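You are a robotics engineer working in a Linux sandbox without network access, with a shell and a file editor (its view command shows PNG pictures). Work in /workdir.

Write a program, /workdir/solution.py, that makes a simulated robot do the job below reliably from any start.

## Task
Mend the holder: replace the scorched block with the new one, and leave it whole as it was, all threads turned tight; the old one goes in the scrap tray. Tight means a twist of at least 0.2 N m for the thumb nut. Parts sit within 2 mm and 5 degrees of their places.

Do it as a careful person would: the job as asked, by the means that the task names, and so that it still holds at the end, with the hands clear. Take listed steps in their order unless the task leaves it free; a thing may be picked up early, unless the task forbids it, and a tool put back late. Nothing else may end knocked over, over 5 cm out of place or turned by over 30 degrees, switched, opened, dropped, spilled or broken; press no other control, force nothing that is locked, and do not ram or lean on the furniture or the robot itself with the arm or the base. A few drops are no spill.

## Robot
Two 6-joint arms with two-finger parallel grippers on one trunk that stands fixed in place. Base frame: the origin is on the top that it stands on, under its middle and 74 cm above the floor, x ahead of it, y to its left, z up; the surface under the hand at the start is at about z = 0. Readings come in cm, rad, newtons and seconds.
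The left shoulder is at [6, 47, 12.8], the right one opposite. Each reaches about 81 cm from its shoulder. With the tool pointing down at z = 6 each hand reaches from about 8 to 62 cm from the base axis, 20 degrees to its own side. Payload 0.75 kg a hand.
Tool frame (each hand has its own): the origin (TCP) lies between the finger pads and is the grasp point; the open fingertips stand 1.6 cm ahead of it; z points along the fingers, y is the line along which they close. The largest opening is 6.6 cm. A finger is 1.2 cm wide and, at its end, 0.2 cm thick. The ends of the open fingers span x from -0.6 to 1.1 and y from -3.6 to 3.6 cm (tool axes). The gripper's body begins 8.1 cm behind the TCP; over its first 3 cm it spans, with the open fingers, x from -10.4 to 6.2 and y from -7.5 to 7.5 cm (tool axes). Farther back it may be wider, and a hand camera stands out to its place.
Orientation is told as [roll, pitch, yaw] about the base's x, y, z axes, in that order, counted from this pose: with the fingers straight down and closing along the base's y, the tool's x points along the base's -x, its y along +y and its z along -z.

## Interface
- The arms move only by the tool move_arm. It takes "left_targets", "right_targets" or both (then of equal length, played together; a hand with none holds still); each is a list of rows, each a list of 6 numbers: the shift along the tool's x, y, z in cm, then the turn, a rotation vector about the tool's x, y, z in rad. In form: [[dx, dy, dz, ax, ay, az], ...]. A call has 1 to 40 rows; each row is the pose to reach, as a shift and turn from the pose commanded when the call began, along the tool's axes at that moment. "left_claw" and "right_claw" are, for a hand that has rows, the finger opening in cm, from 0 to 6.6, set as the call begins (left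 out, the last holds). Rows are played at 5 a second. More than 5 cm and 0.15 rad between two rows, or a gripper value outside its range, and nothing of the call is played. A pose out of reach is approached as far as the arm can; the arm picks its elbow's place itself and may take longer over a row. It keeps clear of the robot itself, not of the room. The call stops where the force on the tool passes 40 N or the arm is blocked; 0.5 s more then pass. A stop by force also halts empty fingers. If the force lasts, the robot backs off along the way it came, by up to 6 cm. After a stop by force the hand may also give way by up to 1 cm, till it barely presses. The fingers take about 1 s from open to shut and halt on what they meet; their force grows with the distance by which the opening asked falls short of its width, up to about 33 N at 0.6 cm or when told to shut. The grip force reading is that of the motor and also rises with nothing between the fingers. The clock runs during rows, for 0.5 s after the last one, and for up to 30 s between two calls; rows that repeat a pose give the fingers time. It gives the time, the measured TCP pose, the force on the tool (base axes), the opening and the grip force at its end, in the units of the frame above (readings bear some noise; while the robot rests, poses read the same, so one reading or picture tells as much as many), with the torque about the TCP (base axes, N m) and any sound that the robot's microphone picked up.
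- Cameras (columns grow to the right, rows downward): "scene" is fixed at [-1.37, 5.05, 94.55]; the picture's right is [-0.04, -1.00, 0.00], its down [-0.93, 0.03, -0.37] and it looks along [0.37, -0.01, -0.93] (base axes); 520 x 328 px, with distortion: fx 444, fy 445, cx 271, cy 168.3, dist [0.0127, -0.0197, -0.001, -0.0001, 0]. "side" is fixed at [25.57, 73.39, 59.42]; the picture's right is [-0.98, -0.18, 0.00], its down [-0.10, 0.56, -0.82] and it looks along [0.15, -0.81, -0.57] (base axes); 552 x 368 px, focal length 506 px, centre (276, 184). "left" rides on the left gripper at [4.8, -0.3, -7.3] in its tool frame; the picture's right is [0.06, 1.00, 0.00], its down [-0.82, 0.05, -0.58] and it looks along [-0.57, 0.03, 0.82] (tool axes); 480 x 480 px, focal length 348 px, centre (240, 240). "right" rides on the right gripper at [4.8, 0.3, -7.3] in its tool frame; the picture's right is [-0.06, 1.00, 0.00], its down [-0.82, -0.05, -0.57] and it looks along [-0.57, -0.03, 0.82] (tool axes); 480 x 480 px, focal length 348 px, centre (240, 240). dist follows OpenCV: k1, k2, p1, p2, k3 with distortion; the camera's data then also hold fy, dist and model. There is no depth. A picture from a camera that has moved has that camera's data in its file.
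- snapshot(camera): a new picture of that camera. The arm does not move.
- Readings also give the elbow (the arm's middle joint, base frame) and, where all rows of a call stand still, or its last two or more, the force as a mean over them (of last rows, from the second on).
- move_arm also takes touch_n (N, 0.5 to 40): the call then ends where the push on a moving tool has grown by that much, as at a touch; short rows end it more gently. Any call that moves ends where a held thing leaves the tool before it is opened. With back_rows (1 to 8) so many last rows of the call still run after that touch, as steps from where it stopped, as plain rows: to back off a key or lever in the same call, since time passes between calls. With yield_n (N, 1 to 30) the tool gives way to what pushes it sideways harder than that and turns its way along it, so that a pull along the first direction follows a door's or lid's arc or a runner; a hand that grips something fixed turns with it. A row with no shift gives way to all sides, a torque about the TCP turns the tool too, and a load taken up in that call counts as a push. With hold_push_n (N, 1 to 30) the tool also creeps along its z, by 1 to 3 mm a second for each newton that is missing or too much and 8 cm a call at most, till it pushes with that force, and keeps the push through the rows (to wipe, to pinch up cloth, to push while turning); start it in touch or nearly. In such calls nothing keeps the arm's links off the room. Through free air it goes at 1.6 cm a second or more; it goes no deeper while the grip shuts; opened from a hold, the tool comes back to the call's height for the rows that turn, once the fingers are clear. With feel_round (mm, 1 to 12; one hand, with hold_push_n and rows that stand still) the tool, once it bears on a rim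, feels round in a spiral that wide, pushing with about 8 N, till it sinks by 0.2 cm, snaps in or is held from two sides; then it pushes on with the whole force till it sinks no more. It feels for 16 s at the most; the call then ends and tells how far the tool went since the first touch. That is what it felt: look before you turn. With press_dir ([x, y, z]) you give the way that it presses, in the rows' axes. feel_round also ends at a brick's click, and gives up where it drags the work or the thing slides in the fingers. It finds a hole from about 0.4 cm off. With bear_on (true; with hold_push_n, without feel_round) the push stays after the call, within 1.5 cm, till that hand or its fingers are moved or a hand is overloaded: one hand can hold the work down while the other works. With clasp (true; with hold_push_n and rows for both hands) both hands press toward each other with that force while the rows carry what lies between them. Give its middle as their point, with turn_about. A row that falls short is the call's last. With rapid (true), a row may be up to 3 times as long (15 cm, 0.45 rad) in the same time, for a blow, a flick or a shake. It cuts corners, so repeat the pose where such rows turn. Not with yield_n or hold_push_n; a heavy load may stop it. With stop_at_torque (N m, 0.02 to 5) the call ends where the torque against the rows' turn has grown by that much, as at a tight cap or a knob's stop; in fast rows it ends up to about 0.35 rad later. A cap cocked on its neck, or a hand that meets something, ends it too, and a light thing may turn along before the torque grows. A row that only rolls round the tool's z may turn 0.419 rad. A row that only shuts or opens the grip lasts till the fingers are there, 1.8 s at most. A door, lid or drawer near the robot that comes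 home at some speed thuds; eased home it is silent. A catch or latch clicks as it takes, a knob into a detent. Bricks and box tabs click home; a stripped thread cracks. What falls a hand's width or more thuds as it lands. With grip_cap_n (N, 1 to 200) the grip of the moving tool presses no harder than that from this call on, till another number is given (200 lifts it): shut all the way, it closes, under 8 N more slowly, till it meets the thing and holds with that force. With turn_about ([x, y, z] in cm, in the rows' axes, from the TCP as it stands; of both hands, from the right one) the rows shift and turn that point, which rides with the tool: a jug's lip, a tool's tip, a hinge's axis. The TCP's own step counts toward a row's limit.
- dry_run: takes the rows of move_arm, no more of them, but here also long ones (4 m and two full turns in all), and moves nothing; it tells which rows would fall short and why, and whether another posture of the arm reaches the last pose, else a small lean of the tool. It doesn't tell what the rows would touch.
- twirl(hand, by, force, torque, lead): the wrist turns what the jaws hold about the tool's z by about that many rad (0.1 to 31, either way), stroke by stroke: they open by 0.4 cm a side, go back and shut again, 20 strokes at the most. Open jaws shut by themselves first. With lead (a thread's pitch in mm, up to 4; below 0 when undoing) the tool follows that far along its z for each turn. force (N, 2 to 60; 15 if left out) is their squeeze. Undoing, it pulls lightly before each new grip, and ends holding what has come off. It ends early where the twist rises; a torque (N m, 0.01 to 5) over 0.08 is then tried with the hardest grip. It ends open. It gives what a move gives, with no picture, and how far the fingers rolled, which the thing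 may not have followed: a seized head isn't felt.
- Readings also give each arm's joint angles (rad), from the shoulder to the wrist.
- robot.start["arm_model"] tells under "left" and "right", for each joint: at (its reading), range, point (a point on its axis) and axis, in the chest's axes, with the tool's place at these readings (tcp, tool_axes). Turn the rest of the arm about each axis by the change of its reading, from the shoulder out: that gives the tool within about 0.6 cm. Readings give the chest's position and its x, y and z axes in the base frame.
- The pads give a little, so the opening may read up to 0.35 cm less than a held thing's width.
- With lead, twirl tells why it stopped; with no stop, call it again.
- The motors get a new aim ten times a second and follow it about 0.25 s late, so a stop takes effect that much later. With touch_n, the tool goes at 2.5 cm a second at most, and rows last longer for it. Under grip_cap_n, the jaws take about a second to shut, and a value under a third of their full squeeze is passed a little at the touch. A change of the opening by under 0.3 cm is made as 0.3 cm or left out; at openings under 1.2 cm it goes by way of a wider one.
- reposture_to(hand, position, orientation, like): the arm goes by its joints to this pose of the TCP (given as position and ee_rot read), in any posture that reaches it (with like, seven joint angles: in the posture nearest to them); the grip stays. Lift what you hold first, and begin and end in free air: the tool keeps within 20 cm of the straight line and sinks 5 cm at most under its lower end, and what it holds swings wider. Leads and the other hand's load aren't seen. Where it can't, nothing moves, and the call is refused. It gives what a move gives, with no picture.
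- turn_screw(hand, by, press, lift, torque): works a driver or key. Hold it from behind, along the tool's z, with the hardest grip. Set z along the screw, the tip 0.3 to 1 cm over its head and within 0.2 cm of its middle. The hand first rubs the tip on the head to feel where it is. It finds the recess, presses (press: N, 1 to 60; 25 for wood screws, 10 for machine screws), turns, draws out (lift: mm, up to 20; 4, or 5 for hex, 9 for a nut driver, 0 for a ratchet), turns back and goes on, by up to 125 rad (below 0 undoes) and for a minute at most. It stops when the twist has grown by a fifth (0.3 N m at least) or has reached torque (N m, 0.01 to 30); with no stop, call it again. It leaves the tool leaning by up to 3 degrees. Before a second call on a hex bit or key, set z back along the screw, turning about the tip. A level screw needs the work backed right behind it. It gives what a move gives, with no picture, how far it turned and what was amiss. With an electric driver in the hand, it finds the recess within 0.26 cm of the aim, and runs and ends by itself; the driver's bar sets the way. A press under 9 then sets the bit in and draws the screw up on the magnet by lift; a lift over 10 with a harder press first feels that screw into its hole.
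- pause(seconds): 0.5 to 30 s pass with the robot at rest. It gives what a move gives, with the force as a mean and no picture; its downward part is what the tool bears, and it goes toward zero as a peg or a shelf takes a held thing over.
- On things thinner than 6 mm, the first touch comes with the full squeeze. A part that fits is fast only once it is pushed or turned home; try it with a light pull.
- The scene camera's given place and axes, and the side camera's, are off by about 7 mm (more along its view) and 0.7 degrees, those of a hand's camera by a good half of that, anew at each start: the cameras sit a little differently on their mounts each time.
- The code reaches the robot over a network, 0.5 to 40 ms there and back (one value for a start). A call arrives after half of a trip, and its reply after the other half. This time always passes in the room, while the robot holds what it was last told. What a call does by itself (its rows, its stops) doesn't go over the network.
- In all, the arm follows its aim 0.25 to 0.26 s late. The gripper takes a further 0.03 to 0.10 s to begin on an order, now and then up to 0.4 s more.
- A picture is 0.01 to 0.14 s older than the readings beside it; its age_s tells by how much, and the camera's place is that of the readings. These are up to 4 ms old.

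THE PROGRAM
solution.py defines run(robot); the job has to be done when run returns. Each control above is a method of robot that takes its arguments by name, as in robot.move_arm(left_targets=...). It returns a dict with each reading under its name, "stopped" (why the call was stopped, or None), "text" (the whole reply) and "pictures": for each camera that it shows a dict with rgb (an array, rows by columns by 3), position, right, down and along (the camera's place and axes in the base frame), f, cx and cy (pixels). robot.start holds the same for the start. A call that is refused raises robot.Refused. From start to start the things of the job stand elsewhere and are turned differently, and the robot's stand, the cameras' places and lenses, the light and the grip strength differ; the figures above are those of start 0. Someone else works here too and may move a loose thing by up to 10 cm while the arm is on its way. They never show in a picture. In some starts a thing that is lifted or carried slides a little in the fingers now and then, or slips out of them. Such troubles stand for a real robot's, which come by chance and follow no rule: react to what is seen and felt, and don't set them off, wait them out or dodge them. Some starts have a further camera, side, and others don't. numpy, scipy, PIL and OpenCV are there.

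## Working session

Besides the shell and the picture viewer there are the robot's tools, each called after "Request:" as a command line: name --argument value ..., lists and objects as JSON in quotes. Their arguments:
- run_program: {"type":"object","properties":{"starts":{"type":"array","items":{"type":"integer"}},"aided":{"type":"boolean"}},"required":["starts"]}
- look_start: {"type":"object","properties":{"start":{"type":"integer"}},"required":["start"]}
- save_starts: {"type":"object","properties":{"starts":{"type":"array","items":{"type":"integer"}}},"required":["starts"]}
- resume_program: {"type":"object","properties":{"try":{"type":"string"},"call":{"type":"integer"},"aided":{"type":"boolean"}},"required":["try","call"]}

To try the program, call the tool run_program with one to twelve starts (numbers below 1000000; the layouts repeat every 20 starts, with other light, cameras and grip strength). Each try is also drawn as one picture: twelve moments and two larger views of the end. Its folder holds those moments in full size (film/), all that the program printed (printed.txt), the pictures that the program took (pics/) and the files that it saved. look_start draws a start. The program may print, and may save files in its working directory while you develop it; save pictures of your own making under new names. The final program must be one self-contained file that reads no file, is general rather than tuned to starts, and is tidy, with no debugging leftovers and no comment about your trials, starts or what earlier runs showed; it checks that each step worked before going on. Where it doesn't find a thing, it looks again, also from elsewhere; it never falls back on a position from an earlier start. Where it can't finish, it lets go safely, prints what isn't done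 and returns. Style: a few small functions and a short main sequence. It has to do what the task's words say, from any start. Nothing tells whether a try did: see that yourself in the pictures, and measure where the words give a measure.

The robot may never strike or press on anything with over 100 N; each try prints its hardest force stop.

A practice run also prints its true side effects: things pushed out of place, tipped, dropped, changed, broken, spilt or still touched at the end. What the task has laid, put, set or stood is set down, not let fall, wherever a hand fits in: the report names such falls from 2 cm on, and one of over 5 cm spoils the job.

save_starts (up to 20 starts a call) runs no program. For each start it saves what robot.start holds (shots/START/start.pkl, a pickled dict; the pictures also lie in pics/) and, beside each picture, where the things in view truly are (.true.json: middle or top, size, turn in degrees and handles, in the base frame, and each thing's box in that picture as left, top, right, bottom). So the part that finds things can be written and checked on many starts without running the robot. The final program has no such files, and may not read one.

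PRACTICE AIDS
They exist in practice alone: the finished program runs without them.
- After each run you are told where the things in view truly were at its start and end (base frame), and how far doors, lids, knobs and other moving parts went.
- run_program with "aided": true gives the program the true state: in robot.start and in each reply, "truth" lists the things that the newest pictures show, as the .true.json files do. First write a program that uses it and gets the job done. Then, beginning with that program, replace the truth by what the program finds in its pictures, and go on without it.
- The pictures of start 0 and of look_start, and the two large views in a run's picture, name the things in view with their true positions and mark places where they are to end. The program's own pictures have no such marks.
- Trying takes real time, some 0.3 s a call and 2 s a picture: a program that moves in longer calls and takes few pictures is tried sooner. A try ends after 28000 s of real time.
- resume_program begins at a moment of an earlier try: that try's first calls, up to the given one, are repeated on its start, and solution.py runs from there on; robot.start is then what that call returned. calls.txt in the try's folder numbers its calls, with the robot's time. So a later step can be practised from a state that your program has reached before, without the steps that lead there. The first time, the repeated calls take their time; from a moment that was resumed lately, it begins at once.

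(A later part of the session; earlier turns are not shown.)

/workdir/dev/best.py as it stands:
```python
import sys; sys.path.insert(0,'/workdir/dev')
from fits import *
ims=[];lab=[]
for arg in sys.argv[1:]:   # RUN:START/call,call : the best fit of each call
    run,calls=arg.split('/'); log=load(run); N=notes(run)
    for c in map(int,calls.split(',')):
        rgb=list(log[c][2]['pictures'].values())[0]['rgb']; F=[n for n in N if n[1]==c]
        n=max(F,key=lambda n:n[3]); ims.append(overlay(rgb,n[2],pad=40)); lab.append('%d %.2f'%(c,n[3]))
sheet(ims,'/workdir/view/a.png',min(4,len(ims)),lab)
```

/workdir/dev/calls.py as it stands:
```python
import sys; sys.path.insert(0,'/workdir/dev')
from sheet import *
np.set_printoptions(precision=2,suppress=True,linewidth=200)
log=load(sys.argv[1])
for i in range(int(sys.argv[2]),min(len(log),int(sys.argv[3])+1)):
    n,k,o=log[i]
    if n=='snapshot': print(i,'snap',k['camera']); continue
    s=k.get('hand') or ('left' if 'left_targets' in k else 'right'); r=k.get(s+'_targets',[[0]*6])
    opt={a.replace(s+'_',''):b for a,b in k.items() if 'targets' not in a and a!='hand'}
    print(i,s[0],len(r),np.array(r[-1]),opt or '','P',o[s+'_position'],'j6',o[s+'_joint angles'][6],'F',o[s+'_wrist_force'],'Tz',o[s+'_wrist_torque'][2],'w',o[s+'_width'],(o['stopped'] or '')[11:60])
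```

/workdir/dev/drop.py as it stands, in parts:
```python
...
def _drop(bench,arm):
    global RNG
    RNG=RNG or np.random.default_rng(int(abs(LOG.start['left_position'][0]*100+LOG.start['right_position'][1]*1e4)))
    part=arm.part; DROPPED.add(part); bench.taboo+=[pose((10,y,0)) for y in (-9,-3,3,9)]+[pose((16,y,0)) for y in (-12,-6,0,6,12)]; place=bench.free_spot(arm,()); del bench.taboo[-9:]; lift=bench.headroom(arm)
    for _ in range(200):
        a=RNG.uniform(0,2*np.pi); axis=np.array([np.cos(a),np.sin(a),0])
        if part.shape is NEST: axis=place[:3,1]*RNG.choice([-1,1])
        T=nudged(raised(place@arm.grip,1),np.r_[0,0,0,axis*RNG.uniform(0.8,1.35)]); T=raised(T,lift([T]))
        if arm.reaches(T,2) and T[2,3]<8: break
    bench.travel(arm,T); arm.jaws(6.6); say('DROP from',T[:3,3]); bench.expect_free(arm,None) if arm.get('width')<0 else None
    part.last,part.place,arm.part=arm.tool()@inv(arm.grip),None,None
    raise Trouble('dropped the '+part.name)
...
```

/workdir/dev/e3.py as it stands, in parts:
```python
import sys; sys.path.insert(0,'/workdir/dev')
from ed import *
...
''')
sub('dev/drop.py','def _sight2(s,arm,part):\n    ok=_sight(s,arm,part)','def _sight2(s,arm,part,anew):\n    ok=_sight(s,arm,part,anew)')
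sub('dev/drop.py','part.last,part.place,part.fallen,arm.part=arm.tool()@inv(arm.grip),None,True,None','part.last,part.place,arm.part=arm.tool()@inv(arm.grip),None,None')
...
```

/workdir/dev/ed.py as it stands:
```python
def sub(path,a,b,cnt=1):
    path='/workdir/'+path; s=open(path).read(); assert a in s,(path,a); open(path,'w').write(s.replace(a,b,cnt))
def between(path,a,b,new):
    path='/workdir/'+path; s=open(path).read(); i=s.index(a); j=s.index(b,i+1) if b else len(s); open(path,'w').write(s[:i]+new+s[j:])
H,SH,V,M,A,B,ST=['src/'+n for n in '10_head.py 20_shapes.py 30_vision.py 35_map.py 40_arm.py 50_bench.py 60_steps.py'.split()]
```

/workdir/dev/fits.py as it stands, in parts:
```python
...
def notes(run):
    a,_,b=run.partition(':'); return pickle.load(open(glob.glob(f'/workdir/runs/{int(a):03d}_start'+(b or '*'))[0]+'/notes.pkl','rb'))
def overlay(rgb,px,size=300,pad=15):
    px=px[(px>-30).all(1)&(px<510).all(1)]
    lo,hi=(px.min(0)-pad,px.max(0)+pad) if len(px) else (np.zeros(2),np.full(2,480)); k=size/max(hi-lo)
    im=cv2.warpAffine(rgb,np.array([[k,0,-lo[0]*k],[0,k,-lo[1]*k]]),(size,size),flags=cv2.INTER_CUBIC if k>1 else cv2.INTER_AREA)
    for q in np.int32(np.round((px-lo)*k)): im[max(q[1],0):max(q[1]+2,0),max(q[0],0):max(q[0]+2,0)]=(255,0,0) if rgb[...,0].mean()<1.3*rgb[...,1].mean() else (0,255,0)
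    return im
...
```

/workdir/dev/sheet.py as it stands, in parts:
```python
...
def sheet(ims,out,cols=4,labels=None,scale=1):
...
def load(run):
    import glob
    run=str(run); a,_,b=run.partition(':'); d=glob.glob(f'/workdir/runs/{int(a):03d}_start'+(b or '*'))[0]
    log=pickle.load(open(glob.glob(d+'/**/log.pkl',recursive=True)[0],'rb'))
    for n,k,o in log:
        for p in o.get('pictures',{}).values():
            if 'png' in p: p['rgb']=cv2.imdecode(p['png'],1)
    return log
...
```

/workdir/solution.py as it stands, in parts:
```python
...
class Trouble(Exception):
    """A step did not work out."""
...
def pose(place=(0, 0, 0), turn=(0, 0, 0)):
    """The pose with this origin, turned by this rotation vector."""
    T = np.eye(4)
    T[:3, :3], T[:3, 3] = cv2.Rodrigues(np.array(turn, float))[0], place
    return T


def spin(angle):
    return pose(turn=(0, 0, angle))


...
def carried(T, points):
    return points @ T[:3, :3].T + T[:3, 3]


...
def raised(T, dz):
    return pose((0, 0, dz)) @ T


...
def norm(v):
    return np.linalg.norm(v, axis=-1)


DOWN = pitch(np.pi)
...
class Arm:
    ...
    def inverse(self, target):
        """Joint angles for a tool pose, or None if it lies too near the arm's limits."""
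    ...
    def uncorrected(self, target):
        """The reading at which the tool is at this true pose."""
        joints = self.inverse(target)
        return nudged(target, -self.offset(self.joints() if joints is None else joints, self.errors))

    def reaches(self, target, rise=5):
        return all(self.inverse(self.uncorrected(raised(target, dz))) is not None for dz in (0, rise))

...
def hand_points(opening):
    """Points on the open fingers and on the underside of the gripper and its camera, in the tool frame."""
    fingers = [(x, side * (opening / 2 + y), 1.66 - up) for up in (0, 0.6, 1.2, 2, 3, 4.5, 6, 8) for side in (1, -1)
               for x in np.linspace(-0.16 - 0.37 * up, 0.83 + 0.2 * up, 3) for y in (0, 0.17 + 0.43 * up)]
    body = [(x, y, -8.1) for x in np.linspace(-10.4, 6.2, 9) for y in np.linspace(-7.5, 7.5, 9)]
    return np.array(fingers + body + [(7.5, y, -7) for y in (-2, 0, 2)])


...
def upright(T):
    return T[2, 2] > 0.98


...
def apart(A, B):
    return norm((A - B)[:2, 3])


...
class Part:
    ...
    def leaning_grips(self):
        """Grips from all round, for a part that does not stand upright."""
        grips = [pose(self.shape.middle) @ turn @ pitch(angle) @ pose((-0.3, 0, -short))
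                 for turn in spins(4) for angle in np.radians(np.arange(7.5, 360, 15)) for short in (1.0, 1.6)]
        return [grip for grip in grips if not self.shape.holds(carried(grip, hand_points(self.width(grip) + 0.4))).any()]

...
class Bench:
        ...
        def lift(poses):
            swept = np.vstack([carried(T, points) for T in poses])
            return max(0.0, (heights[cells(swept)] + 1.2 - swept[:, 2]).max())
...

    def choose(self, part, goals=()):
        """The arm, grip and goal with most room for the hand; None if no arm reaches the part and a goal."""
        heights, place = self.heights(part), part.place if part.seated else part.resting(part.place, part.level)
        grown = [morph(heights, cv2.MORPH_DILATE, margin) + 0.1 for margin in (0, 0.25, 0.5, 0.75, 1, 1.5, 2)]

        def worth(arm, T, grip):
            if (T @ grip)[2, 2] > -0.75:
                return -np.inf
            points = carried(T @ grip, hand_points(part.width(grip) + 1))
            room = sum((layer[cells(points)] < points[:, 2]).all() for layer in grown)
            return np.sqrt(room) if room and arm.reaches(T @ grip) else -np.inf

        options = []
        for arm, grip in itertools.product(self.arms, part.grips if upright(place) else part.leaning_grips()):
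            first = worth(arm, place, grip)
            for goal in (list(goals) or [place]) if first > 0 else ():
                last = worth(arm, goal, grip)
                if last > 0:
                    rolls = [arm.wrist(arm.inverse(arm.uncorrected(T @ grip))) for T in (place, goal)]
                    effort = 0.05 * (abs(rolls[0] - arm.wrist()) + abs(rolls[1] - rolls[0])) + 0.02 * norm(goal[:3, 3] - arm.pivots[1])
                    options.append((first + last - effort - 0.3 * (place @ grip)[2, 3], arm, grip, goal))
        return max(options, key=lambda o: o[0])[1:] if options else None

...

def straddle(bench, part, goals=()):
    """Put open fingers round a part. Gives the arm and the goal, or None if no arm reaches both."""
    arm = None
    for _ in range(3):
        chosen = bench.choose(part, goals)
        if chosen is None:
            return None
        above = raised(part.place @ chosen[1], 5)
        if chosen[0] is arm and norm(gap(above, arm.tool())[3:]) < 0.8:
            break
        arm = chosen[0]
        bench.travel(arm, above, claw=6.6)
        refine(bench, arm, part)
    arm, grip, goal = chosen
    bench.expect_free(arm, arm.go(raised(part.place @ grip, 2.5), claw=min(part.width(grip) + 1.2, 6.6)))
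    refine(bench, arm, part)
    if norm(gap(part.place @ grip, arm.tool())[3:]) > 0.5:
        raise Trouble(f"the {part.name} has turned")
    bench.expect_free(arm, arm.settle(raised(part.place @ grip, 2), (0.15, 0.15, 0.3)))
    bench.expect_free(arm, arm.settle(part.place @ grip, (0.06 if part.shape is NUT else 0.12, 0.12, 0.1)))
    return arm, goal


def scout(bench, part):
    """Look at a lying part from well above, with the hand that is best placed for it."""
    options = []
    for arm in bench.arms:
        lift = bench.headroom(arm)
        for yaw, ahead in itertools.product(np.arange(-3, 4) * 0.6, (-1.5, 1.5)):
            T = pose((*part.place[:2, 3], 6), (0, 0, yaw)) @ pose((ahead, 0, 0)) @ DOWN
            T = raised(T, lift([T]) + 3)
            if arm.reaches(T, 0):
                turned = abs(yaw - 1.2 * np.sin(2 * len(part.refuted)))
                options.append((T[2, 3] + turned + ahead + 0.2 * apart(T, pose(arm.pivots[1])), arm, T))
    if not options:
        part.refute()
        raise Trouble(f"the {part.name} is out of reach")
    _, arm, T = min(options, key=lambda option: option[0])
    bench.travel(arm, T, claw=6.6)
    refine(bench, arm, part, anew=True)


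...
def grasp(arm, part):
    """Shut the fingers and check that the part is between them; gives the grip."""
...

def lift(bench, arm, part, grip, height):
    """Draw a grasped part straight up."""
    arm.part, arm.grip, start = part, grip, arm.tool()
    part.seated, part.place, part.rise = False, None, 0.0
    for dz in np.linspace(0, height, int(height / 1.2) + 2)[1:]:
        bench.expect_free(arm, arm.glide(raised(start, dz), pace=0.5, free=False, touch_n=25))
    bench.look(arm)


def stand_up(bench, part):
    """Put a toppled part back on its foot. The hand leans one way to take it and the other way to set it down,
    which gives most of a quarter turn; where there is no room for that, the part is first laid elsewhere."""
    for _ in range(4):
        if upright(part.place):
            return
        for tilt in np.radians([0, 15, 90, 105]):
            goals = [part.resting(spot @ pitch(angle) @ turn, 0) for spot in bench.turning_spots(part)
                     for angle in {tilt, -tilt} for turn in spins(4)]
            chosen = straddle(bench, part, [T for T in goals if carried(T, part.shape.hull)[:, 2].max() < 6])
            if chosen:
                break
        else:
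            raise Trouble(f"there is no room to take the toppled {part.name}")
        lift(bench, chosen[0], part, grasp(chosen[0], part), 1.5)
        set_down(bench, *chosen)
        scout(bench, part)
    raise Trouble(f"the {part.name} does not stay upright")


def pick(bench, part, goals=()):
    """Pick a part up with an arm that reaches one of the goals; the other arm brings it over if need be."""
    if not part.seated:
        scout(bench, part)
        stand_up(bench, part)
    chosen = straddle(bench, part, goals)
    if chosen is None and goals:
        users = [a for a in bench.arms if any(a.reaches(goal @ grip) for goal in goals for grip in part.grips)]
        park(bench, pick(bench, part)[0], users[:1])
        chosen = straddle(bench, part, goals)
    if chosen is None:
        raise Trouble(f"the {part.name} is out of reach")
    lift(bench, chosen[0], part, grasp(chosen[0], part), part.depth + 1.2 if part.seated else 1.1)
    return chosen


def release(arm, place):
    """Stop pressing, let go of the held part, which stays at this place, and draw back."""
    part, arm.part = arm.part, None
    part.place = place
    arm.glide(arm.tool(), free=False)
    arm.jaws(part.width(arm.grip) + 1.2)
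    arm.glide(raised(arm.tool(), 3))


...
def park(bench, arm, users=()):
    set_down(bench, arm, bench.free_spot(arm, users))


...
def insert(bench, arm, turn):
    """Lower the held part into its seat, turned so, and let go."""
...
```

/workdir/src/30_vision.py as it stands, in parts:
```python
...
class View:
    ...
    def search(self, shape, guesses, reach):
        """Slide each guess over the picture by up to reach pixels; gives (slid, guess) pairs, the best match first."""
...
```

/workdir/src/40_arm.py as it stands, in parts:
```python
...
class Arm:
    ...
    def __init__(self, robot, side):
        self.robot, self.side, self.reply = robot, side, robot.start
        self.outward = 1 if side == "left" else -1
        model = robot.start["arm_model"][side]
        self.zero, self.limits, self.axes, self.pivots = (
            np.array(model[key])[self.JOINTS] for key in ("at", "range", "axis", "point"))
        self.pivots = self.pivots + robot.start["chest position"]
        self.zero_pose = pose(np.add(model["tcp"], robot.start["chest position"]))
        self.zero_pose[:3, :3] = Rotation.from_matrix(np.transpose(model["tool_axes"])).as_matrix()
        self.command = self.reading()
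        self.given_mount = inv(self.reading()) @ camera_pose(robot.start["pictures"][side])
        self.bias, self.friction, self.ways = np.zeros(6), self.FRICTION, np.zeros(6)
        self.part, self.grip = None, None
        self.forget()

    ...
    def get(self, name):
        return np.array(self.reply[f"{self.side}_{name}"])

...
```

```bash
cd /workdir && cat > dev/probe.py <<'EOF'
import sys,pickle,re,collections; sys.path.insert(0,'/workdir')
from solution import *
np.set_printoptions(precision=1,suppress=True,linewidth=200)
P=[x for x in pickle.load(open('runs/022_start59/probe.pkl','rb')) if x]
print(collections.Counter(re.sub(r'[\d.]+','#',re.sub(r'.*\(row \d: ','',t).split(';')[0]) for _,_,t in P))
rows=[]
for T,j,t in P:
    if 'joint' in t: continue
    pts=carried(T,hand_points(6.6)); body=pts[-84:]
    rows.append(('reach' in t and 'every' in t, norm(T[:2,3]), norm(body[:,:2]).min(), *[norm(carried(T,np.array([0,0,-d]))[:2]) for d in (8,14,20)]))
R=np.array(rows,float)
for k,n in enumerate(['tcp','body','8','14','20']):
    print(n,'ok min',np.sort(R[R[:,0]==1,k+1])[:8],'bad max',np.sort(R[R[:,0]==0,k+1])[::-1][:8])
for T,j,t in [p for p in P if 'joint' not in p[2] and 'every' not in p[2]][:4]: print(T[:3,3],T[:3,2],T[:3,0],t[:200])
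EOF
python dev/probe.py
```

```text
Counter({'every row is in reach': 178, 'joint # at its end (# is at the shoulder)': 66, "the arm would meet the robot's body": 16})
tcp ok min [7.3 7.5 7.5 7.7 7.7 7.8 7.9 8. ] bad max [10.9 10.7 10.6  9.8  9.6  9.3  9.1  8.5]
body ok min [0.4 0.5 0.5 0.5 0.5 0.6 0.6 0.6] bad max [1.4 1.4 1.2 1.1 1.1 1.1 1.  0.9]
8 ok min [7.  7.6 7.6 7.8 7.9 8.1 8.2 8.3] bad max [11.8  9.1  8.7  8.6  8.5  8.5  8.5  8.4]
14 ok min [6.2 6.8 7.6 7.8 7.8 7.9 8.1 8.2] bad max [14.8  9.8  9.1  8.5  8.4  8.4  8.   7.8]
20 ok min [5.7 6.1 7.1 7.3 7.5 7.8 7.9 8.2] bad max [18.  10.9  9.1  9.1  8.7  8.5  8.3  7.9]
[ 5.9 -8.8 10.4] [ 0.4 -0.1 -0.9] [-0.2  1.  -0.2] left hand would fall short: row 4 (row 4: the arm would meet the robot's body; short by 2.4 cm and 0.0 rad; another posture of the arm reaches the last pose)
[ 8.5 -0.8  4.6] [ 0. -0. -1.] [-0.1  1.  -0. ] left hand would fall short: row 4 (row 4: the arm would meet the robot's body; short by 0.5 cm and 0.0 rad; no clear posture reaches the last pose from here; it does with the tool turned by [-0.052, 0
[ 7.8 -7.4  8.1] [ 0.4 -0.3 -0.9] [0.9 0.3 0.3] left hand would fall short: row 4 (row 4: the arm would meet the robot's body; short by 10.0 cm and 0.0 rad; another posture of the arm reaches the last pose)
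[9.8 0.4 5.2] [ 0.2  0.2 -0.9] [1.  0.1 0.3] left hand would fall short: row 4 (row 4: the arm would meet the robot's body; short by 5.3 cm and 0.0 rad; no clear posture reaches the last pose from here; it does with the tool turned by [0.209, -0
```

```bash
cd /workdir && python - <<'EOF'
import sys; sys.path.insert(0,'/workdir/dev')
from sheet import *
log=load('21:43')
for c in 259,261,262: 
    o=log[c][2]; t=o['text']; print(c,t[t.index('left hand out'):][:300].replace('\n',' / '))
print(log[0][2]['arm_model']['left']['range'])
import glob,collections,re
C=collections.Counter()
for d in glob.glob('/workdir/runs/020_start*'):
    for i,(n,k,o) in enumerate(pickle.load(open(d+'/log.pkl','rb'))):
        m=re.search('hand out of reach.*',o.get('text',''))
        if m: print(d[-2:],i,m.group(0)[:150])
EOF
```

```text
259 left hand out of reach, approached as far as the arm can: row 5 (row 5: the arm would meet the robot's body; short by 1.0 cm and 0.035 rad) / right_position: [24.25, -45.56, 23.36] / right_ee_rot: [0.075, -0.033, 0.009] / right_wrist_force: [0.3, -0.5, 0.3] / right_wrist_torque: [-0.01, 0.01, 0.0] / right_wid
261 left hand out of reach, approached as far as the arm can: row 2 (row 2: the arm would meet the robot's body; short by 0.8 cm and 0.0 rad) / right_position: [24.25, -45.56, 23.36] / right_ee_rot: [0.075, -0.033, 0.009] / right_wrist_force: [-0.4, -0.4, 0.6] / right_wrist_torque: [0.02, -0.02, 0.0] / right_widt
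262 left hand out of reach, approached as far as the arm can: row 1 (row 1: the arm would meet the robot's body; short by 2.5 cm and 0.0 rad) / right_position: [24.25, -45.56, 23.36] / right_ee_rot: [0.075, -0.033, 0.009] / right_wrist_force: [0.3, 0.2, -0.3] / right_wrist_torque: [-0.02, -0.04, -0.02] / right_wi
[[-3.05433, 3.05433], [-1.81514, 1.22173], [0.0, 0.0], [0.03491, 3.10669], [-3.05433, 3.05433], [-1.8326, 2.19911], [-3.05433, 3.05433]]
```

```bash
cd /workdir && cat > dev/e4.py <<'EOF'
import sys; sys.path.insert(0,'/workdir/dev')
from ed import *
sub(A,'''        return all(self.inverse(self.uncorrected(raised(target, dz))) is not None for dz in (0, rise))''','''        """Whether the arm reaches this pose and the one so far above it, with hand and wrist clear of the robot's post."""
        if norm(carried(target, np.outer((0, -10, -20), (0, 0, 1)))[:, :2]).min() < 9:
            return False
        return all(self.inverse(self.uncorrected(raised(target, dz))) is not None for dz in (0, rise))''')
between(ST,'''        for yaw, ahead in itertools''','''    if not options:''','''        for yaw, ahead, lean in itertools.product(np.arange(-3, 4) * 0.6, (-1.5, 1.5), (0, 0.55, -0.55, 0.55j, -0.55j)):
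            T = pose((*part.place[:2, 3], 1), (lean.real, lean.imag, 0)) @ spin(yaw) @ pose((ahead, 0, 8)) @ DOWN
            T, turned = raised(T, lift([raised(T, -3)])), abs(yaw - 1.2 * np.sin(2 * len(part.refuted)))
            if arm.reaches(T, 0):
                options.append((T[2, 3] + turned + ahead + 16 * abs(lean) + 0.2 * apart(T, pose(arm.pivots[1])), arm, T))
''')
sub(B,'''    def choose(self, part, goals=()):
        """The arm, grip and goal with most room for the hand; None if no arm reaches the part and a goal."""''','''    def choose(self, part, goals, leaning):
        """The arm, grip and goal with most room for the hand; None if no arm reaches the part and a goal."""''')
sub(B,'part.grips if upright(place) else part.leaning_grips()','part.leaning_grips() if leaning else part.grips')
sub(B,'"""Grips from all round, for a part that does not stand upright."""','"""Grips from all round, for a part that is toppled or hard to get at."""')
sub(ST,'def straddle(bench, part, goals=()):','def straddle(bench, part, goals=(), leaning=False):')
sub(ST,'bench.choose(part, goals)','bench.choose(part, goals, leaning)')
sub(ST,'[:, 2].max() < 6])','[:, 2].max() < 6], leaning=True)')
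between(ST,'def pick(','def release','''def pick(bench, part, goals=()):
    """Pick a part up with an arm that reaches one of the goals; if need be, it is first moved to a better place."""
    for _ in range(3):
        if not part.seated:
            scout(bench, part)
            stand_up(bench, part)
        chosen = straddle(bench, part, goals)
        if chosen:
            lift(bench, chosen[0], part, grasp(chosen[0], part), part.depth + 1.2 if part.seated else 1.1)
            return chosen
        arm, _ = straddle(bench, part) or straddle(bench, part, leaning=True) or (None, None)
        if arm is None:
            break
        lift(bench, arm, part, grasp(arm, part), part.depth + 1.2 if part.seated else 1.1)
        park(bench, arm, [a for a in bench.arms if any(a.reaches(goal @ grip) for goal in goals for grip in part.grips)][:1])
    raise Trouble(f"the {part.name} is out of reach")


''')
sub(ST,'''def lift(bench, arm, part, grip, height):
    """Draw a grasped part straight up."""
''','''def lift(bench, arm, part, grip, height=None):
    """Draw a grasped part straight up, by default until it is free."""
    height = height or 1.2 + part.depth * part.seated
''')
sub(ST,', part.depth + 1.2 if part.seated else 1.1)',')',2)
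sub(ST,'grasp(chosen[0], part), 1.5)','grasp(chosen[0], part))')
sub('dev/drop.py','if arm.reaches(T,2) and T[2,3]<8: break','if arm.reaches(T,2) and T[2,3]<8 and norm(carried(T,np.array([0,0,-20]))[:2])>13: break')
EOF
python dev/e4.py && cat src/[1-6]*.py dev/foot.py dev/drop.py > solution.py && python -c "import solution"
```

```text
(no output)
```

Request:
run_program --starts '[55,59,43,46,40,52]' --aided true

```text
start 55: the program ran to its end; ended at 500 s after 300 calls; force stops 0; side effects: none; picture: runs/023_start55/film.png
truly, at the start (base frame, cm): block middle [32.8, 9.7, 1.7], turned -67.0 degrees; connector nest middle [24.5, 10.0, 4.2], turned -90.0 degrees; thumb nut middle [24.5, 16.4, 4.6], turned -90.0 degrees; thumb nut middle [24.5, 3.6, 4.6], turned -90.0 degrees; scorched block middle [24.5, 10.0, 3.1], turned -90.0 degrees; scrap tray top [21.7, -12.0, 0.4], turned -57.0 degrees; test holder leaflet middle [52.9, 17.8, 13.3], turned -89.0 degrees; scrap tray middle [21.7, -12.0, 1.4], turned -57.0 degrees
truly, at the end (base frame, cm): block middle [32.8, 9.7, 1.7], turned -67.0 degrees; connector nest middle [9.9, 23.4, 2.2], turned -91.0 degrees; thumb nut middle [28.2, 24.4, 0.8], turned 34.0 degrees; thumb nut middle [29.3, 5.8, 1.3], turned -6.0 degrees; scorched block middle [41.2, 20.7, 1.5], turned -116.0 degrees; scrap tray top [21.7, -12.0, 0.4], turned -57.0 degrees; parts bin middle [32.0, -47.0, 5.0], turned -92.0 degrees; parts bin middle [32.0, 66.0, 5.0], turned -88.0 degrees; harness clip middle [58.9, -44.6, 1.2], turned -20.0 degrees; test holder leaflet middle [53.0, 17.8, 13.3], turned -89.0 degrees; scrap tray middle [21.7, -12.0, 1.4], turned -57.0 degrees; parts bin middle [61.0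, -47.0, 5.0], turned -88.0 degrees; harness clip middle [61.1, -49.8, 1.2], turned 10.0 degrees
[104] Trouble: dropped the thumb nut
[184] Trouble: dropped the thumb nut
[212] Trouble: dropped the nest
[234] Trouble: dropped the scorched block
[243] Trouble: the scorched block is not where it was
[253] Trouble: the scorched block is not where it was
[264] Trouble: the scorched block is not where it was
[275] Trouble: the scorched block is not where it was
[285] Trouble: the scorched block is not where it was
[295] Trouble: the scorched block is not where it was
Not done: scrap the scorched block; fit the new block; fit the nest; screw the thumb nuts on tight; check the result

start 59: the program ran to its end; ended at 563 s after 359 calls; force stops 0; side effects: none; picture: runs/023_start59/film.png
truly, at the start (base frame, cm): block middle [12.6, 3.3, 1.7], turned 36.0 degrees; connector nest middle [24.5, 0.0, 4.2], turned -90.0 degrees; thumb nut middle [24.5, 6.4, 4.6], turned -90.0 degrees; thumb nut middle [24.5, -6.4, 4.6], turned -90.0 degrees; scorched block middle [24.5, 0.0, 3.1], turned -90.0 degrees; scrap tray top [22.0, -24.1, 0.4], turned -97.0 degrees; scrap tray middle [22.0, -24.1, 1.4], turned -97.0 degrees; test holder leaflet middle [55.0, 10.5, 13.3], turned -75.0 degrees
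truly, at the end (base frame, cm): block middle [12.6, 3.3, 1.7], turned 36.0 degrees; connector nest middle [24.5, 0.0, 4.2], turned -90.0 degrees; thumb nut middle [-7.4, 38.8, 1.3], turned -36.0 degrees; thumb nut middle [25.3, -48.6, 1.4], turned -84.0 degrees; scorched block middle [24.5, 0.0, 3.1], turned -90.0 degrees; scrap tray top [22.0, -24.1, 0.4], turned -97.0 degrees; parts bin middle [32.0, 56.0, 5.0], turned -88.0 degrees; parts bin middle [32.0, -57.1, 5.0], turned -91.0 degrees; scrap tray middle [22.0, -24.1, 1.4], turned -97.0 degrees; harness clip middle [58.9, -54.6, 1.2], turned -20.0 degrees; parts bin middle [61.0, -57.0, 5.0], turned -88.0 degrees; wire coil middle [63.0, 57.0, 1.4], turned 79.0 degrees
[121] Trouble: dropped the thumb nut
[150] Trouble: the thumb nut slipped out of the fingers
[165] Trouble: the thumb nut is out of reach
[246] Trouble: dropped the thumb nut
[266] Trouble: the thumb nut is not in sight
[287] Trouble: the thumb nut is out of reach
[314] Trouble: the thumb nut is not in sight
[328] Trouble: the thumb nut is out of reach
[344] Trouble: the thumb nut is not in sight
[359] Trouble: the thumb nut is not in sight
Not done: take off the thumb nuts; take off the nest; scrap the scorched block; fit the new block; fit the nest; screw the thumb nuts on tight; check the result

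start 43: the program ran to its end; ended at 558 s after 320 calls; force stops 0; side effects: none; picture: runs/023_start43/film.png
truly, at the start (base frame, cm): block middle [39.1, 8.4, 1.7], turned -36.0 degrees; connector nest middle [29.5, 15.0, 4.2], turned -90.0 degrees; thumb nut middle [29.5, 21.4, 4.6], turned -90.0 degrees; thumb nut middle [29.5, 8.6, 4.6], turned -90.0 degrees; scorched block middle [29.5, 15.0, 3.1], turned -90.0 degrees; scrap tray top [25.3, -6.9, 0.4], turned -70.0 degrees; scrap tray middle [25.3, -6.9, 1.4], turned -70.0 degrees; test holder leaflet middle [59.1, 2.6, 13.3], turned -79.0 degrees; parts bin middle [37.0, 71.0, 5.0], turned -88.0 degrees; parts bin middle [37.0, -42.0, 5.0], turned -92.0 degrees
truly, at the end (base frame, cm): block middle [39.1, 8.4, 1.7], turned -36.0 degrees; connector nest middle [23.4, 22.7, 2.1], turned -95.0 degrees; thumb nut middle [13.8, 36.6, 1.4], turned -158.0 degrees; thumb nut middle [43.8, 15.6, 0.8], turned 82.0 degrees; scorched block middle [26.0, 3.5, 1.3], turned -56.0 degrees; scrap tray top [25.3, -6.9, 0.4], turned -70.0 degrees; parts bin middle [37.0, -42.0, 5.0], turned -92.0 degrees; parts bin middle [37.0, 71.0, 5.0], turned -88.0 degrees
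[120] Trouble: the thumb nut slipped out of the fingers
[198] Trouble: dropped the thumb nut
[233] Trouble: dropped the nest
[261] Trouble: dropped the scorched block
[270] Trouble: there is no room to take the toppled scorched block
[279] Trouble: there is no room to take the toppled scorched block
[288] Trouble: there is no room to take the toppled scorched block
[297] Trouble: there is no room to take the toppled scorched block
[306] Trouble: there is no room to take the toppled scorched block
[315] Trouble: there is no room to take the toppled scorched block
Not done: scrap the scorched block; fit the new block; fit the nest; screw the thumb nuts on tight; check the result

start 46: the program ran to its end; ended at 789 s after 451 calls; force stops 0; side effects: none; picture: runs/023_start46/film.png
truly, at the start (base frame, cm): block middle [26.2, 17.0, 1.7], turned 169.0 degrees; connector nest middle [29.5, 5.0, 4.2], turned -90.0 degrees; thumb nut middle [29.5, 11.4, 4.6], turned -90.0 degrees; thumb nut middle [29.5, -1.4, 4.6], turned -90.0 degrees; scorched block middle [29.5, 5.0, 3.1], turned -90.0 degrees; scrap tray top [42.1, 6.0, 0.4], turned -106.0 degrees; scrap tray middle [42.1, 6.0, 1.4], turned -106.0 degrees; test holder leaflet middle [62.0, 0.1, 13.3], turned -93.0 degrees; parts bin middle [37.0, 61.0, 5.0], turned -88.0 degrees
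truly, at the end (base frame, cm): block middle [26.4, 17.7, 1.7], turned 173.0 degrees; connector nest middle [29.5, 5.0, 4.2], turned -90.0 degrees; thumb nut middle [25.6, 14.9, 1.2], turned -89.0 degrees; thumb nut middle [50.3, -16.3, 1.3], turned -3.0 degrees; scorched block middle [29.5, 5.0, 3.1], turned -90.0 degrees; scrap tray top [42.1, 6.0, 0.4], turned -106.0 degrees; parts bin middle [37.0, -52.0, 5.0], turned -92.0 degrees; parts bin middle [37.0, 61.0, 5.0], turned -88.0 degrees
[121] Trouble: dropped the thumb nut
[151] Trouble: the thumb nut slipped out of the fingers
[182] Trouble: the thumb nut slipped out of the fingers
[209] Trouble: the thumb nut slipped out of the fingers
[235] Trouble: the thumb nut slipped out of the fingers
[268] Trouble: the thumb nut slipped out of the fingers
[292] Trouble: the thumb nut slipped out of the fingers
[293] Trouble: the hand met something on its way
[364] Trouble: the thumb nut does not show in the fingers
While setting down: the thumb nut slipped out of the fingers
[403] Trouble: the thumb nut slipped out of the fingers
[417] Trouble: the thumb nut is not where it was
[428] Trouble: the thumb nut is not where it was
[439] Trouble: the thumb nut is not where it was
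[450] Trouble: the thumb nut is not where it was
Not done: take off the thumb nuts; take off the nest; scrap the scorched block; fit the new block; fit the nest; screw the thumb nuts on tight; check the result

start 40: the program ran to its end; ended at 1230 s after 856 calls; force stops 0; side effects: none; picture: runs/023_start40/film.png
truly, at the start (base frame, cm): block middle [38.4, 3.7, 1.7], turned -133.0 degrees; connector nest middle [29.5, 10.0, 4.2], turned -90.0 degrees; thumb nut middle [29.5, 16.4, 4.6], turned -90.0 degrees; thumb nut middle [29.5, 3.6, 4.6], turned -90.0 degrees; scorched block middle [29.5, 10.0, 3.1], turned -90.0 degrees; scrap tray top [32.6, -14.4, 0.4], turned -105.0 degrees; scrap tray middle [32.6, -14.4, 1.4], turned -105.0 degrees; test holder leaflet middle [63.0, 9.6, 13.3], turned -101.0 degrees; parts bin middle [37.0, -47.0, 5.0], turned -92.0 degrees
truly, at the end (base frame, cm): block middle [29.5, 10.0, 3.1], turned -90.0 degrees; connector nest middle [29.5, 10.0, 4.2], turned -90.0 degrees; thumb nut middle [29.5, 16.4, 4.6], turned 34.0 degrees; thumb nut middle [29.5, 3.6, 4.6], turned -13.0 degrees; scorched block middle [32.7, -14.3, 2.1], turned -105.0 degrees; scrap tray top [32.6, -14.4, 0.4], turned -105.0 degrees; parts bin middle [37.0, -47.0, 5.0], turned -92.0 degrees; parts bin middle [37.0, 66.0, 5.0], turned -88.0 degrees; scrap tray middle [32.6, -14.4, 1.4], turned -105.0 degrees
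[110] Trouble: dropped the thumb nut
[182] Trouble: dropped the thumb nut
[208] Trouble: dropped the nest
[229] Trouble: dropped the scorched block
[363] Trouble: the hand met something on its way
[389] Trouble: dropped the new block
[435] Trouble: the new block has turned
The holder is mended.

start 52: the program ran to its end; ended at 876 s after 630 calls; force stops 0; side effects: none; picture: runs/023_start52/film.png
truly, at the start (base frame, cm): block middle [37.3, 18.1, 1.7], turned 98.0 degrees; connector nest middle [29.5, 0.0, 4.2], turned -90.0 degrees; thumb nut middle [29.5, 6.4, 4.6], turned -90.0 degrees; thumb nut middle [29.5, -6.4, 4.6], turned -90.0 degrees; scorched block middle [29.5, 0.0, 3.1], turned -90.0 degrees; scrap tray top [27.3, -23.5, 0.4], turned -94.0 degrees; scrap tray middle [27.3, -23.5, 1.4], turned -94.0 degrees; test holder leaflet middle [60.6, -4.4, 13.3], turned -91.0 degrees
truly, at the end (base frame, cm): block middle [29.5, 0.0, 3.1], turned 90.0 degrees; connector nest middle [29.5, 0.1, 4.2], turned -90.0 degrees; thumb nut middle [29.5, 6.4, 4.6], turned 21.0 degrees; thumb nut middle [29.5, -6.4, 4.6], turned 148.0 degrees; scorched block middle [26.2, -23.1, 2.1], turned -93.0 degrees; scrap tray top [27.3, -23.5, 0.4], turned -94.0 degrees; parts bin middle [37.0, 56.0, 5.0], turned -88.0 degrees; parts bin middle [37.0, -57.0, 5.0], turned -92.0 degrees; scrap tray middle [27.3, -23.5, 1.4], turned -94.0 degrees
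[112] Trouble: dropped the thumb nut
[183] Trouble: dropped the thumb nut
[215] Trouble: dropped the nest
[248] Trouble: dropped the scorched block
[304] Trouble: dropped the new block
The holder is mended.
```

```bash
cd /workdir && grep -E "sight|mine|TROUBLE|DROP|STOP|held|> (stand|set_d|pick|unscr)" runs/023_start46/trace.txt | awk '{n=substr($1,2)+0} n>120&&n<240' | cut -c1-130;  grep -E "sight|mine" runs/023_start55/trace.txt | awk '{n=substr($1,2)+0} n>234&&n<256' | cut -c1-130; grep -E "sight|mine" runs/023_start43/trace.txt | awk '{n=substr($1,2)+0} n>261&&n<280' | cut -c1-130; sed -i 's/n=max(F,key=lambda n:n\[3\])/n=max(F,key=lambda n:(n[0]=="sight",n[3]))/' dev/best.py
```

```text
[121] DROP from [ 30.03 -12.     5.13]
[121] TROUBLE dropped the thumb nut
[124] > unscrew thumb nut
[133] > pick thumb nut
[135]  sight thumb nut 0.95 0.92 tilt 0 | 0.68 0.77 tilt 19 | [29.77 10.21  4.85] cpu 17
[135] > stand_up thumb nut
[137]  sight thumb nut 1.01 0.98 tilt 0 | [29.79 10.24  4.74] cpu 0
[139]  sight thumb nut 0.97 0.94 tilt 0 | [29.8  10.28  4.79] cpu 0
[150] held 0.89 [-0.09  0.    2.25] [ 1.4 -0.1]
[150] > set_down left
[151] STOP row 1 (left hand): the held thing left the tool
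[151] TROUBLE the thumb nut slipped out of the fingers
[154] > unscrew thumb nut
[162] > pick thumb nut
[164]  sight thumb nut 0.89 0.86 tilt 0 | 0.68 0.77 tilt 19 | [29.8  10.16  4.91] cpu 14
[164] > stand_up thumb nut
[166]  sight thumb nut 0.93 0.90 tilt 0 | [29.81 10.23  4.79] cpu 0
[168]  sight thumb nut 0.81 0.78 tilt 0 | [29.76 10.26  4.87] cpu 0
[181] held 0.92 [-0.03 -0.    2.24] [ 1.1 -0.3]
[181] > set_down left
[182] STOP row 1 (left hand): the held thing left the tool
[182] TROUBLE the thumb nut slipped out of the fingers
[185] > unscrew thumb nut
[194] > pick thumb nut
[196]  sight thumb nut 0.92 0.89 tilt 0 | 0.70 0.79 tilt 18 | [29.8  10.16  4.85] cpu 17
[196] > stand_up thumb nut
[198]  sight thumb nut 0.97 0.94 tilt 0 | [29.82 10.25  4.79] cpu 0
[200]  sight thumb nut 0.93 0.90 tilt 0 | [29.78 10.27  4.8 ] cpu 0
[208] held 0.93 [0.03 0.   2.11] [ 0.5 -0.1]
[208] > set_down left
[209] TROUBLE the thumb nut slipped out of the fingers
[210] STOP row 1 (left hand): the held thing left the tool
[212] > unscrew thumb nut
[220] > pick thumb nut
[222]  sight thumb nut 0.93 0.90 tilt 0 | 0.66 0.75 tilt 39 | [29.78 10.2   4.89] cpu 18
[222] > stand_up thumb nut
[224]  sight thumb nut 0.97 0.94 tilt 0 | [29.8  10.25  4.8 ] cpu 0
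[226]  sight thumb nut 0.92 0.89 tilt 0 | [29.78 10.27  4.83] cpu 0
[234] held 0.96 [-0.    0.01  2.09] [ 0.4 -0.3]
[234] > set_down left
[235] TROUBLE the thumb nut slipped out of the fingers
[236] STOP row 1 (left hand): the held thing left the tool
[238] > unscrew thumb nut
[241]  sight scorched block 0.96 0.66 tilt 89 | 0.87 0.80 tilt 37 | [41.35 20.98  1.37] cpu 3
[241]   mine [41.35 20.98  1.37] 89 [([41.2, 20.7, 1.5], 131)]
[243]  sight scorched block 0.30 0.00 tilt 89 | [41.44 21.01  1.64] cpu 0
[243]   mine [41.35 20.98  1.37] 89 [([41.2, 20.7, 1.5], 131)]
[250]  sight scorched block 1.04 0.74 tilt 88 | 0.89 0.81 tilt 38 | [41.33 21.01  1.42] cpu 3
[250]   mine [41.33 21.01  1.42] 88 [([41.2, 20.7, 1.5], 131)]
[253]  sight scorched block 0.44 0.42 tilt 92 | [40.77 21.37  1.49] cpu 0
[253]   mine [41.33 21.01  1.42] 88 [([41.2, 20.7, 1.5], 131)]
[270]  sight scorched block 1.01 0.71 tilt 91 | 0.95 0.81 tilt 0 | [26.65  2.3   1.59] cpu 9
[270]   mine [26.65  2.3   1.59] 91 [([26.0, 3.5, 1.3], 90)]
[279]  sight scorched block 1.00 0.71 tilt 89 | 0.96 0.81 tilt 0 | [26.69  2.28  1.48] cpu 9
[279]   mine [26.69  2.28  1.48] 89 [([26.0, 3.5, 1.3], 90)]
```

```bash
cd /workdir && python - <<'EOF'
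import sys; sys.path.insert(0,'/workdir/dev')
from fits import *
ims=[];lab=[]
for run,calls in ('23:46',(135,139,150)),('23:55',(241,243,253)),('23:43',(270,279)):
    log=load(run); N=notes(run)
    for c in calls:
        rgb=list(log[c][2]['pictures'].values())[0]['rgb']; F=[n for n in N if n[1]==c]; n=max(F,key=lambda n:(n[0]=='sight',n[3]))
        ims.append(overlay(rgb,n[2],pad=110)); lab.append(c)
sheet(ims,'/workdir/view/a.png',4,lab)
EOF
python dev/calls.py 23:46 146 153 | cut -c1-200
```

```text
146 l 2 [-0.21 -0.2  -0.22  0.   -0.    0.  ] {'touch_n': 12} P [30.24, 12.47, 5.52] j6 0.485 F [-1.4, 1.6, 0.5] Tz 0.06 w 3.91 
147 l 1 [0. 0. 0. 0. 0. 0.] {'grip_cap_n': 34, 'claw': 0.0} P [30.24, 12.38, 5.52] j6 0.483 F [-1.3, 2.9, 0.3] Tz 0.07 w 2.58 
148 l 3 [-0.18  0.08 -1.31  0.01 -0.02  0.  ] {'touch_n': 25} P [30.24, 12.36, 5.52] j6 0.483 F [2.0, -2.7, -17.3] Tz 0.05 w 2.58 
149 l 4 [ 0.01  0.03 -0.6  -0.    0.   -0.  ] {'touch_n': 25} P [30.19, 12.4, 5.68] j6 0.483 F [2.8, -3.6, -21.3] Tz 0.02 w 2.58 
150 snap left
151 l 1 [ 0.33  0.45 -2.26 -0.02  0.02 -0.  ]  P [29.96, 12.51, 8.82] j6 0.485 F [-0.6, -0.6, -1.3] Tz 0.01 w 0.0 row 1 (left hand): the held thing left the tool; 
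152 l 2 [ 0.08 -0.21 -0.15  0.01 -0.    0.  ]  P [29.92, 12.35, 8.83] j6 0.487 F [0.7, -1.1, 0.4] Tz 0.02 w 0.0 
153 l 1 [0. 0. 0. 0. 0. 0.] {'grip_cap_n': 34, 'claw': 3.6} P [29.91, 12.36, 8.83] j6 0.485 F [0.9, -1.1, -0.7] Tz 0.01 w 3.6 
```

View /workdir/view/a.png

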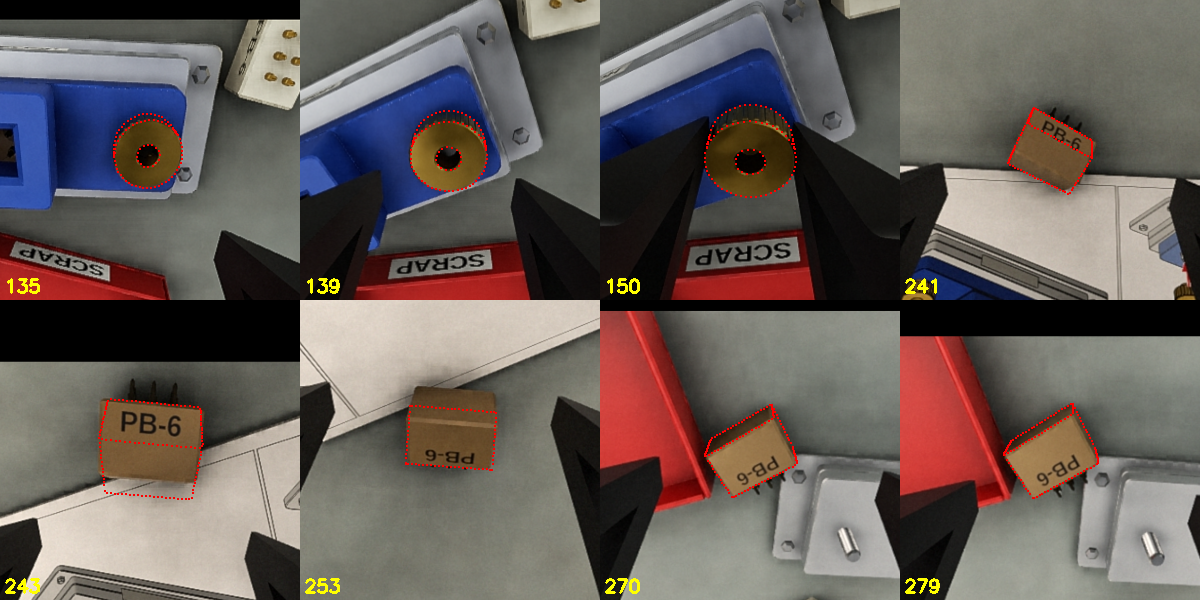

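```bash
cd /workdir && grep -E "sight|mine|TROUBLE|DROP|STOP|held|> (stand|set_d|pick)" runs/023_start40/trace.txt | awk '{n=substr($1,2)+0} n>229&&n<480' | cut -c1-120 | grep -v "cpu 0"; python dev/calls.py 23:40 358 364 | cut -c1-170
```

```text
[234] > pick scorched block
[237]  sight scorched block 1.11 0.81 tilt 90 | 1.06 0.88 tilt 0 | [11.77 17.43  1.51] cpu 3
[237]   mine [11.77 17.43  1.51] 90 [([11.2, 19.1, 1.3], 90)]
[237] > stand_up scorched block
[241]   mine [11.75 17.61  1.4 ] 90 [([11.2, 19.1, 1.3], 90)]
[243]   mine [11.71 17.49  1.35] 90 [([11.2, 19.1, 1.3], 90)]
[252] held 0.92 [ 1.42 -0.07  2.34] [-46.4   0.3]
[252] > set_down left
[258] held 0.86 [ 1.41 -0.07  2.33] [-45.7   0.5]
[267] STOP row 11 (left hand): touch
[273]  sight scorched block 1.34 0.99 tilt 0 | 1.05 0.75 tilt 88 | [12.86 15.81  1.32] cpu 3
[297] held 0.95 [ 1.29 -0.08  3.09] [-2.8  0.7]
[297] > set_down left
[300] held 0.89 [ 1.29 -0.07  3.09] [-2.7  0.9]
[309] STOP row 7 (left hand): touch
[314]  sight scorched block 1.33 0.98 tilt 0 | 1.15 0.85 tilt 88 | [19.65  4.96  1.28] cpu 3
[314] > stand_up scorched block
[331] held 0.96 [0.18 0.   3.22] [-0.1  0.2]
[335] held 0.96 [0.2  0.02 3.43] [-0.6 -0.1]
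[335] > set_down right
[337] held 1.0 [0.21 0.02 3.43] [-0.7 -0.1]
[339] STOP row 5 (right hand): touch
[347] > pick new block
[350]  sight new block 1.32 0.97 tilt 0 | 0.82 0.61 tilt 23 | [39.36  2.8   1.18] cpu 3
[350] > stand_up new block
[363] TROUBLE the hand met something on its way
[368] > pick new block
[370]  sight new block 1.28 0.93 tilt 0 | 0.92 0.79 tilt 156 | [39.31  2.85  1.17] cpu 6
[370] > stand_up new block
[387] held 0.85 [-0.1  -0.05  2.8 ] [0.5 1.3]
[389] DROP from [40.93  2.04  7.89]
[389] TROUBLE dropped the new block
[394] > pick new block
[396]  sight new block 1.05 0.76 tilt 91 | 0.94 0.77 tilt 110 | [41.01  3.59  1.37] cpu 3
[396]   mine [41.01  3.59  1.37] 91 [([39.8, 4.6, 1.3], 90)]
[396] > stand_up new block
[398]   mine [40.8   3.53  1.44] 88 [([39.8, 4.6, 1.3], 90)]
[400]   mine [41.03  3.62  1.43] 94 [([39.8, 4.6, 1.3], 90)]
[402]   mine [41.03  3.63  1.32] 95 [([39.8, 4.6, 1.3], 90)]
[413] held 0.66 [-1.37 -0.09  1.11] [53.2  0. ]
[413] > set_down left
[417] held 0.77 [-1.39 -0.06  1.2 ] [53.3  0.1]
[419] STOP row 6 (left hand): touch
[424]  sight new block 1.01 0.85 tilt 112 | 0.98 0.68 tilt 91 | [ 9.66 17.25  2.27] cpu 3
[424]   mine [ 9.66 17.25  2.27] 112 [([8.5, 17.9, 1.3], 90)]
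[426]   mine [ 9.58 16.99  2.46] 68 [([8.5, 17.9, 1.3], 90)]
[430]   mine [ 9.75 15.71  2.31] 75 [([8.5, 17.9, 1.3], 90)]
[433]   mine [ 9.56 16.91  2.27] 74 [([8.5, 17.9, 1.3], 90)]
[435]   mine [ 9.57 17.01  2.15] 106 [([8.5, 17.9, 1.3], 90)]
[435] TROUBLE the new block has turned
[440] > pick new block
[443]  sight new block 1.08 0.79 tilt 92 | 0.87 0.80 tilt 0 | [ 9.57 16.67  1.55] cpu 6
[443]   mine [ 9.57 16.67  1.55] 92 [([8.5, 17.9, 1.3], 90)]
[443] > stand_up new block
[446]   mine [ 9.55 16.67  1.69] 88 [([8.5, 17.9, 1.3], 90)]
[448]   mine [ 9.47 16.72  1.58] 87 [([8.5, 17.9, 1.3], 90)]
[456] held 0.85 [ 1.21 -0.04  1.83] [-45.    0.1]
[456] > set_down left
[460] held 0.89 [1.2  0.05 1.86] [-45.    0.1]
[463] STOP row 5 (left hand): touch
[472]  sight new block 1.29 0.94 tilt 0 | 0.96 0.80 tilt 92 | [10.34 17.5   1.39] cpu 3
358 l 5 [ 0.01  0.01 -0.    0.    0.    0.  ] {'touch_n': 12} P [39.45, 1.48, 7.61] j6 0.201 F [1.8, -3.9, -0.6] Tz 0.02 w 4.81 
359 l 5 [ 0.12  0.05  0.18 -0.    0.01 -0.  ] {'touch_n': 12} P [39.24, 1.51, 7.42] j6 0.202 F [1.9, -1.6, -0.2] Tz -0.02 w 4.81 
360 l 5 [ 0.06 -0.2   0.01 -0.    0.    0.  ] {'touch_n': 12} P [39.1, 1.43, 7.28] j6 0.202 F [3.6, -3.9, 1.4] Tz -0.01 w 4.81 
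361 l 5 [ 0.01  0.    0.    0.    0.   -0.  ] {'touch_n': 12} P [39.05, 1.34, 7.47] j6 0.204 F [3.3, -4.2, 0.0] Tz -0.04 w 4.81 
362 l 5 [-0.13 -0.06 -0.18  0.   -0.01  0.  ] {'touch_n': 12} P [39.03, 1.31, 7.4] j6 0.204 F [2.6, -4.6, 1.0] Tz -0.04 w 4.81 
363 l 6 [ 0.18  0.18  2.17 -0.    0.01 -0.  ] {'touch_n': 12} P [39.26, 1.19, 6.57] j6 0.206 F [0.3, -0.9, 0.8] Tz 0.05 w 4.81 
364 l 2 [-0.46  1.43 -1.03  0.04 -0.03 -0.09]  P [40.66, 2.36, 6.17] j6 0.237 F [3.3, -4.7, -0.8] Tz -0.03 w 4.81 
```

```bash
cd /workdir && python dev/calls.py 23:40 348 357 | cut -c1-150; python - <<'EOF'
import sys,re; sys.path.insert(0,'/workdir/dev')
from sheet import *
log=load('23:40')
for c in range(348,365):
    o=log[c][2]; m=re.search('hand out of reach.*',o.get('text',''))
    if 'left_joint angles' in o and log[c][0]!='snapshot': print(c,o['left_joint angles'],m.group(0)[50:170] if m else '')
EOF
```

```text
348 l 3 [ 0.    0.    0.    0.    0.   -1.03]  P [27.16, 46.18, 25.2] j6 0.925 F [1.5, -0.1, 0.9] Tz -0.01 w 6.59 
349 l 17 [ 31.49 -32.98  15.67  -0.02  -0.01   1.02] {'claw': 6.6} P [36.34, 1.32, 11.07] j6 0.927 F [-3.1, 4.0, -1.6] Tz 0.04 w 6.59 
350 snap left
351 l 6 [-1.54 -0.01  0.3  -0.   -0.    0.73] {'claw': 6.6} P [37.43, 0.66, 10.91] j6 0.18 F [-3.3, 5.5, -1.4] Tz 0.06 w 6.59 
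352 snap left
353 l 1 [-0.01 -0.01  2.39  0.   -0.    0.  ] {'claw': 4.81} P [37.93, 0.61, 9.16] j6 0.168 F [0.3, -0.9, 0.2] Tz 0.05 w 4.81 
354 snap left
355 l 7 [-0.38  1.7   0.36  0.05 -0.04 -0.09] {'touch_n': 12} P [39.29, 1.42, 7.3] j6 0.194 F [3.4, -4.8, 1.2] Tz -0.04 w 4.81 
356 l 5 [-0.02 -0.01 -0.05 -0.   -0.   -0.  ] {'touch_n': 12} P [39.31, 1.53, 7.3] j6 0.199 F [4.1, -5.1, -0.8] Tz 0.02 w 4.81 
357 l 5 [ 0. -0. -0. -0.  0. -0.] {'touch_n': 12} P [39.39, 1.42, 7.76] j6 0.199 F [3.9, -3.3, 0.5] Tz -0.03 w 4.81 
348 [0.003, -0.531, 0.0, 1.988, 0.037, 1.613, 0.925] 
349 [1.005, 0.716, 0.0, 0.871, -0.058, 1.522, 0.927] 
351 [0.997, 0.771, 0.0, 0.777, -0.061, 1.553, 0.18] 
353 [0.99, 0.773, 0.0, 0.831, -0.061, 1.482, 0.168] 
355 [0.946, 0.766, 0.0, 0.906, -0.019, 1.395, 0.194] 
356 [0.944, 0.764, 0.0, 0.911, -0.016, 1.393, 0.199] 
357 [0.944, 0.764, 0.0, 0.895, -0.017, 1.403, 0.199] 
358 [0.942, 0.764, 0.0, 0.901, -0.016, 1.398, 0.201] 
359 [0.946, 0.764, 0.0, 0.908, -0.016, 1.398, 0.202] 
360 [0.949, 0.764, 0.0, 0.911, -0.019, 1.395, 0.202] 
361 [0.949, 0.764, 0.0, 0.906, -0.016, 1.401, 0.204] 
362 [0.951, 0.763, 0.0, 0.909, -0.019, 1.395, 0.204] 
363 [0.948, 0.763, 0.0, 0.937, -0.014, 1.351, 0.206] 
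364 [0.904, 0.749, 0.0, 0.979, 0.021, 1.309, 0.237] 
```

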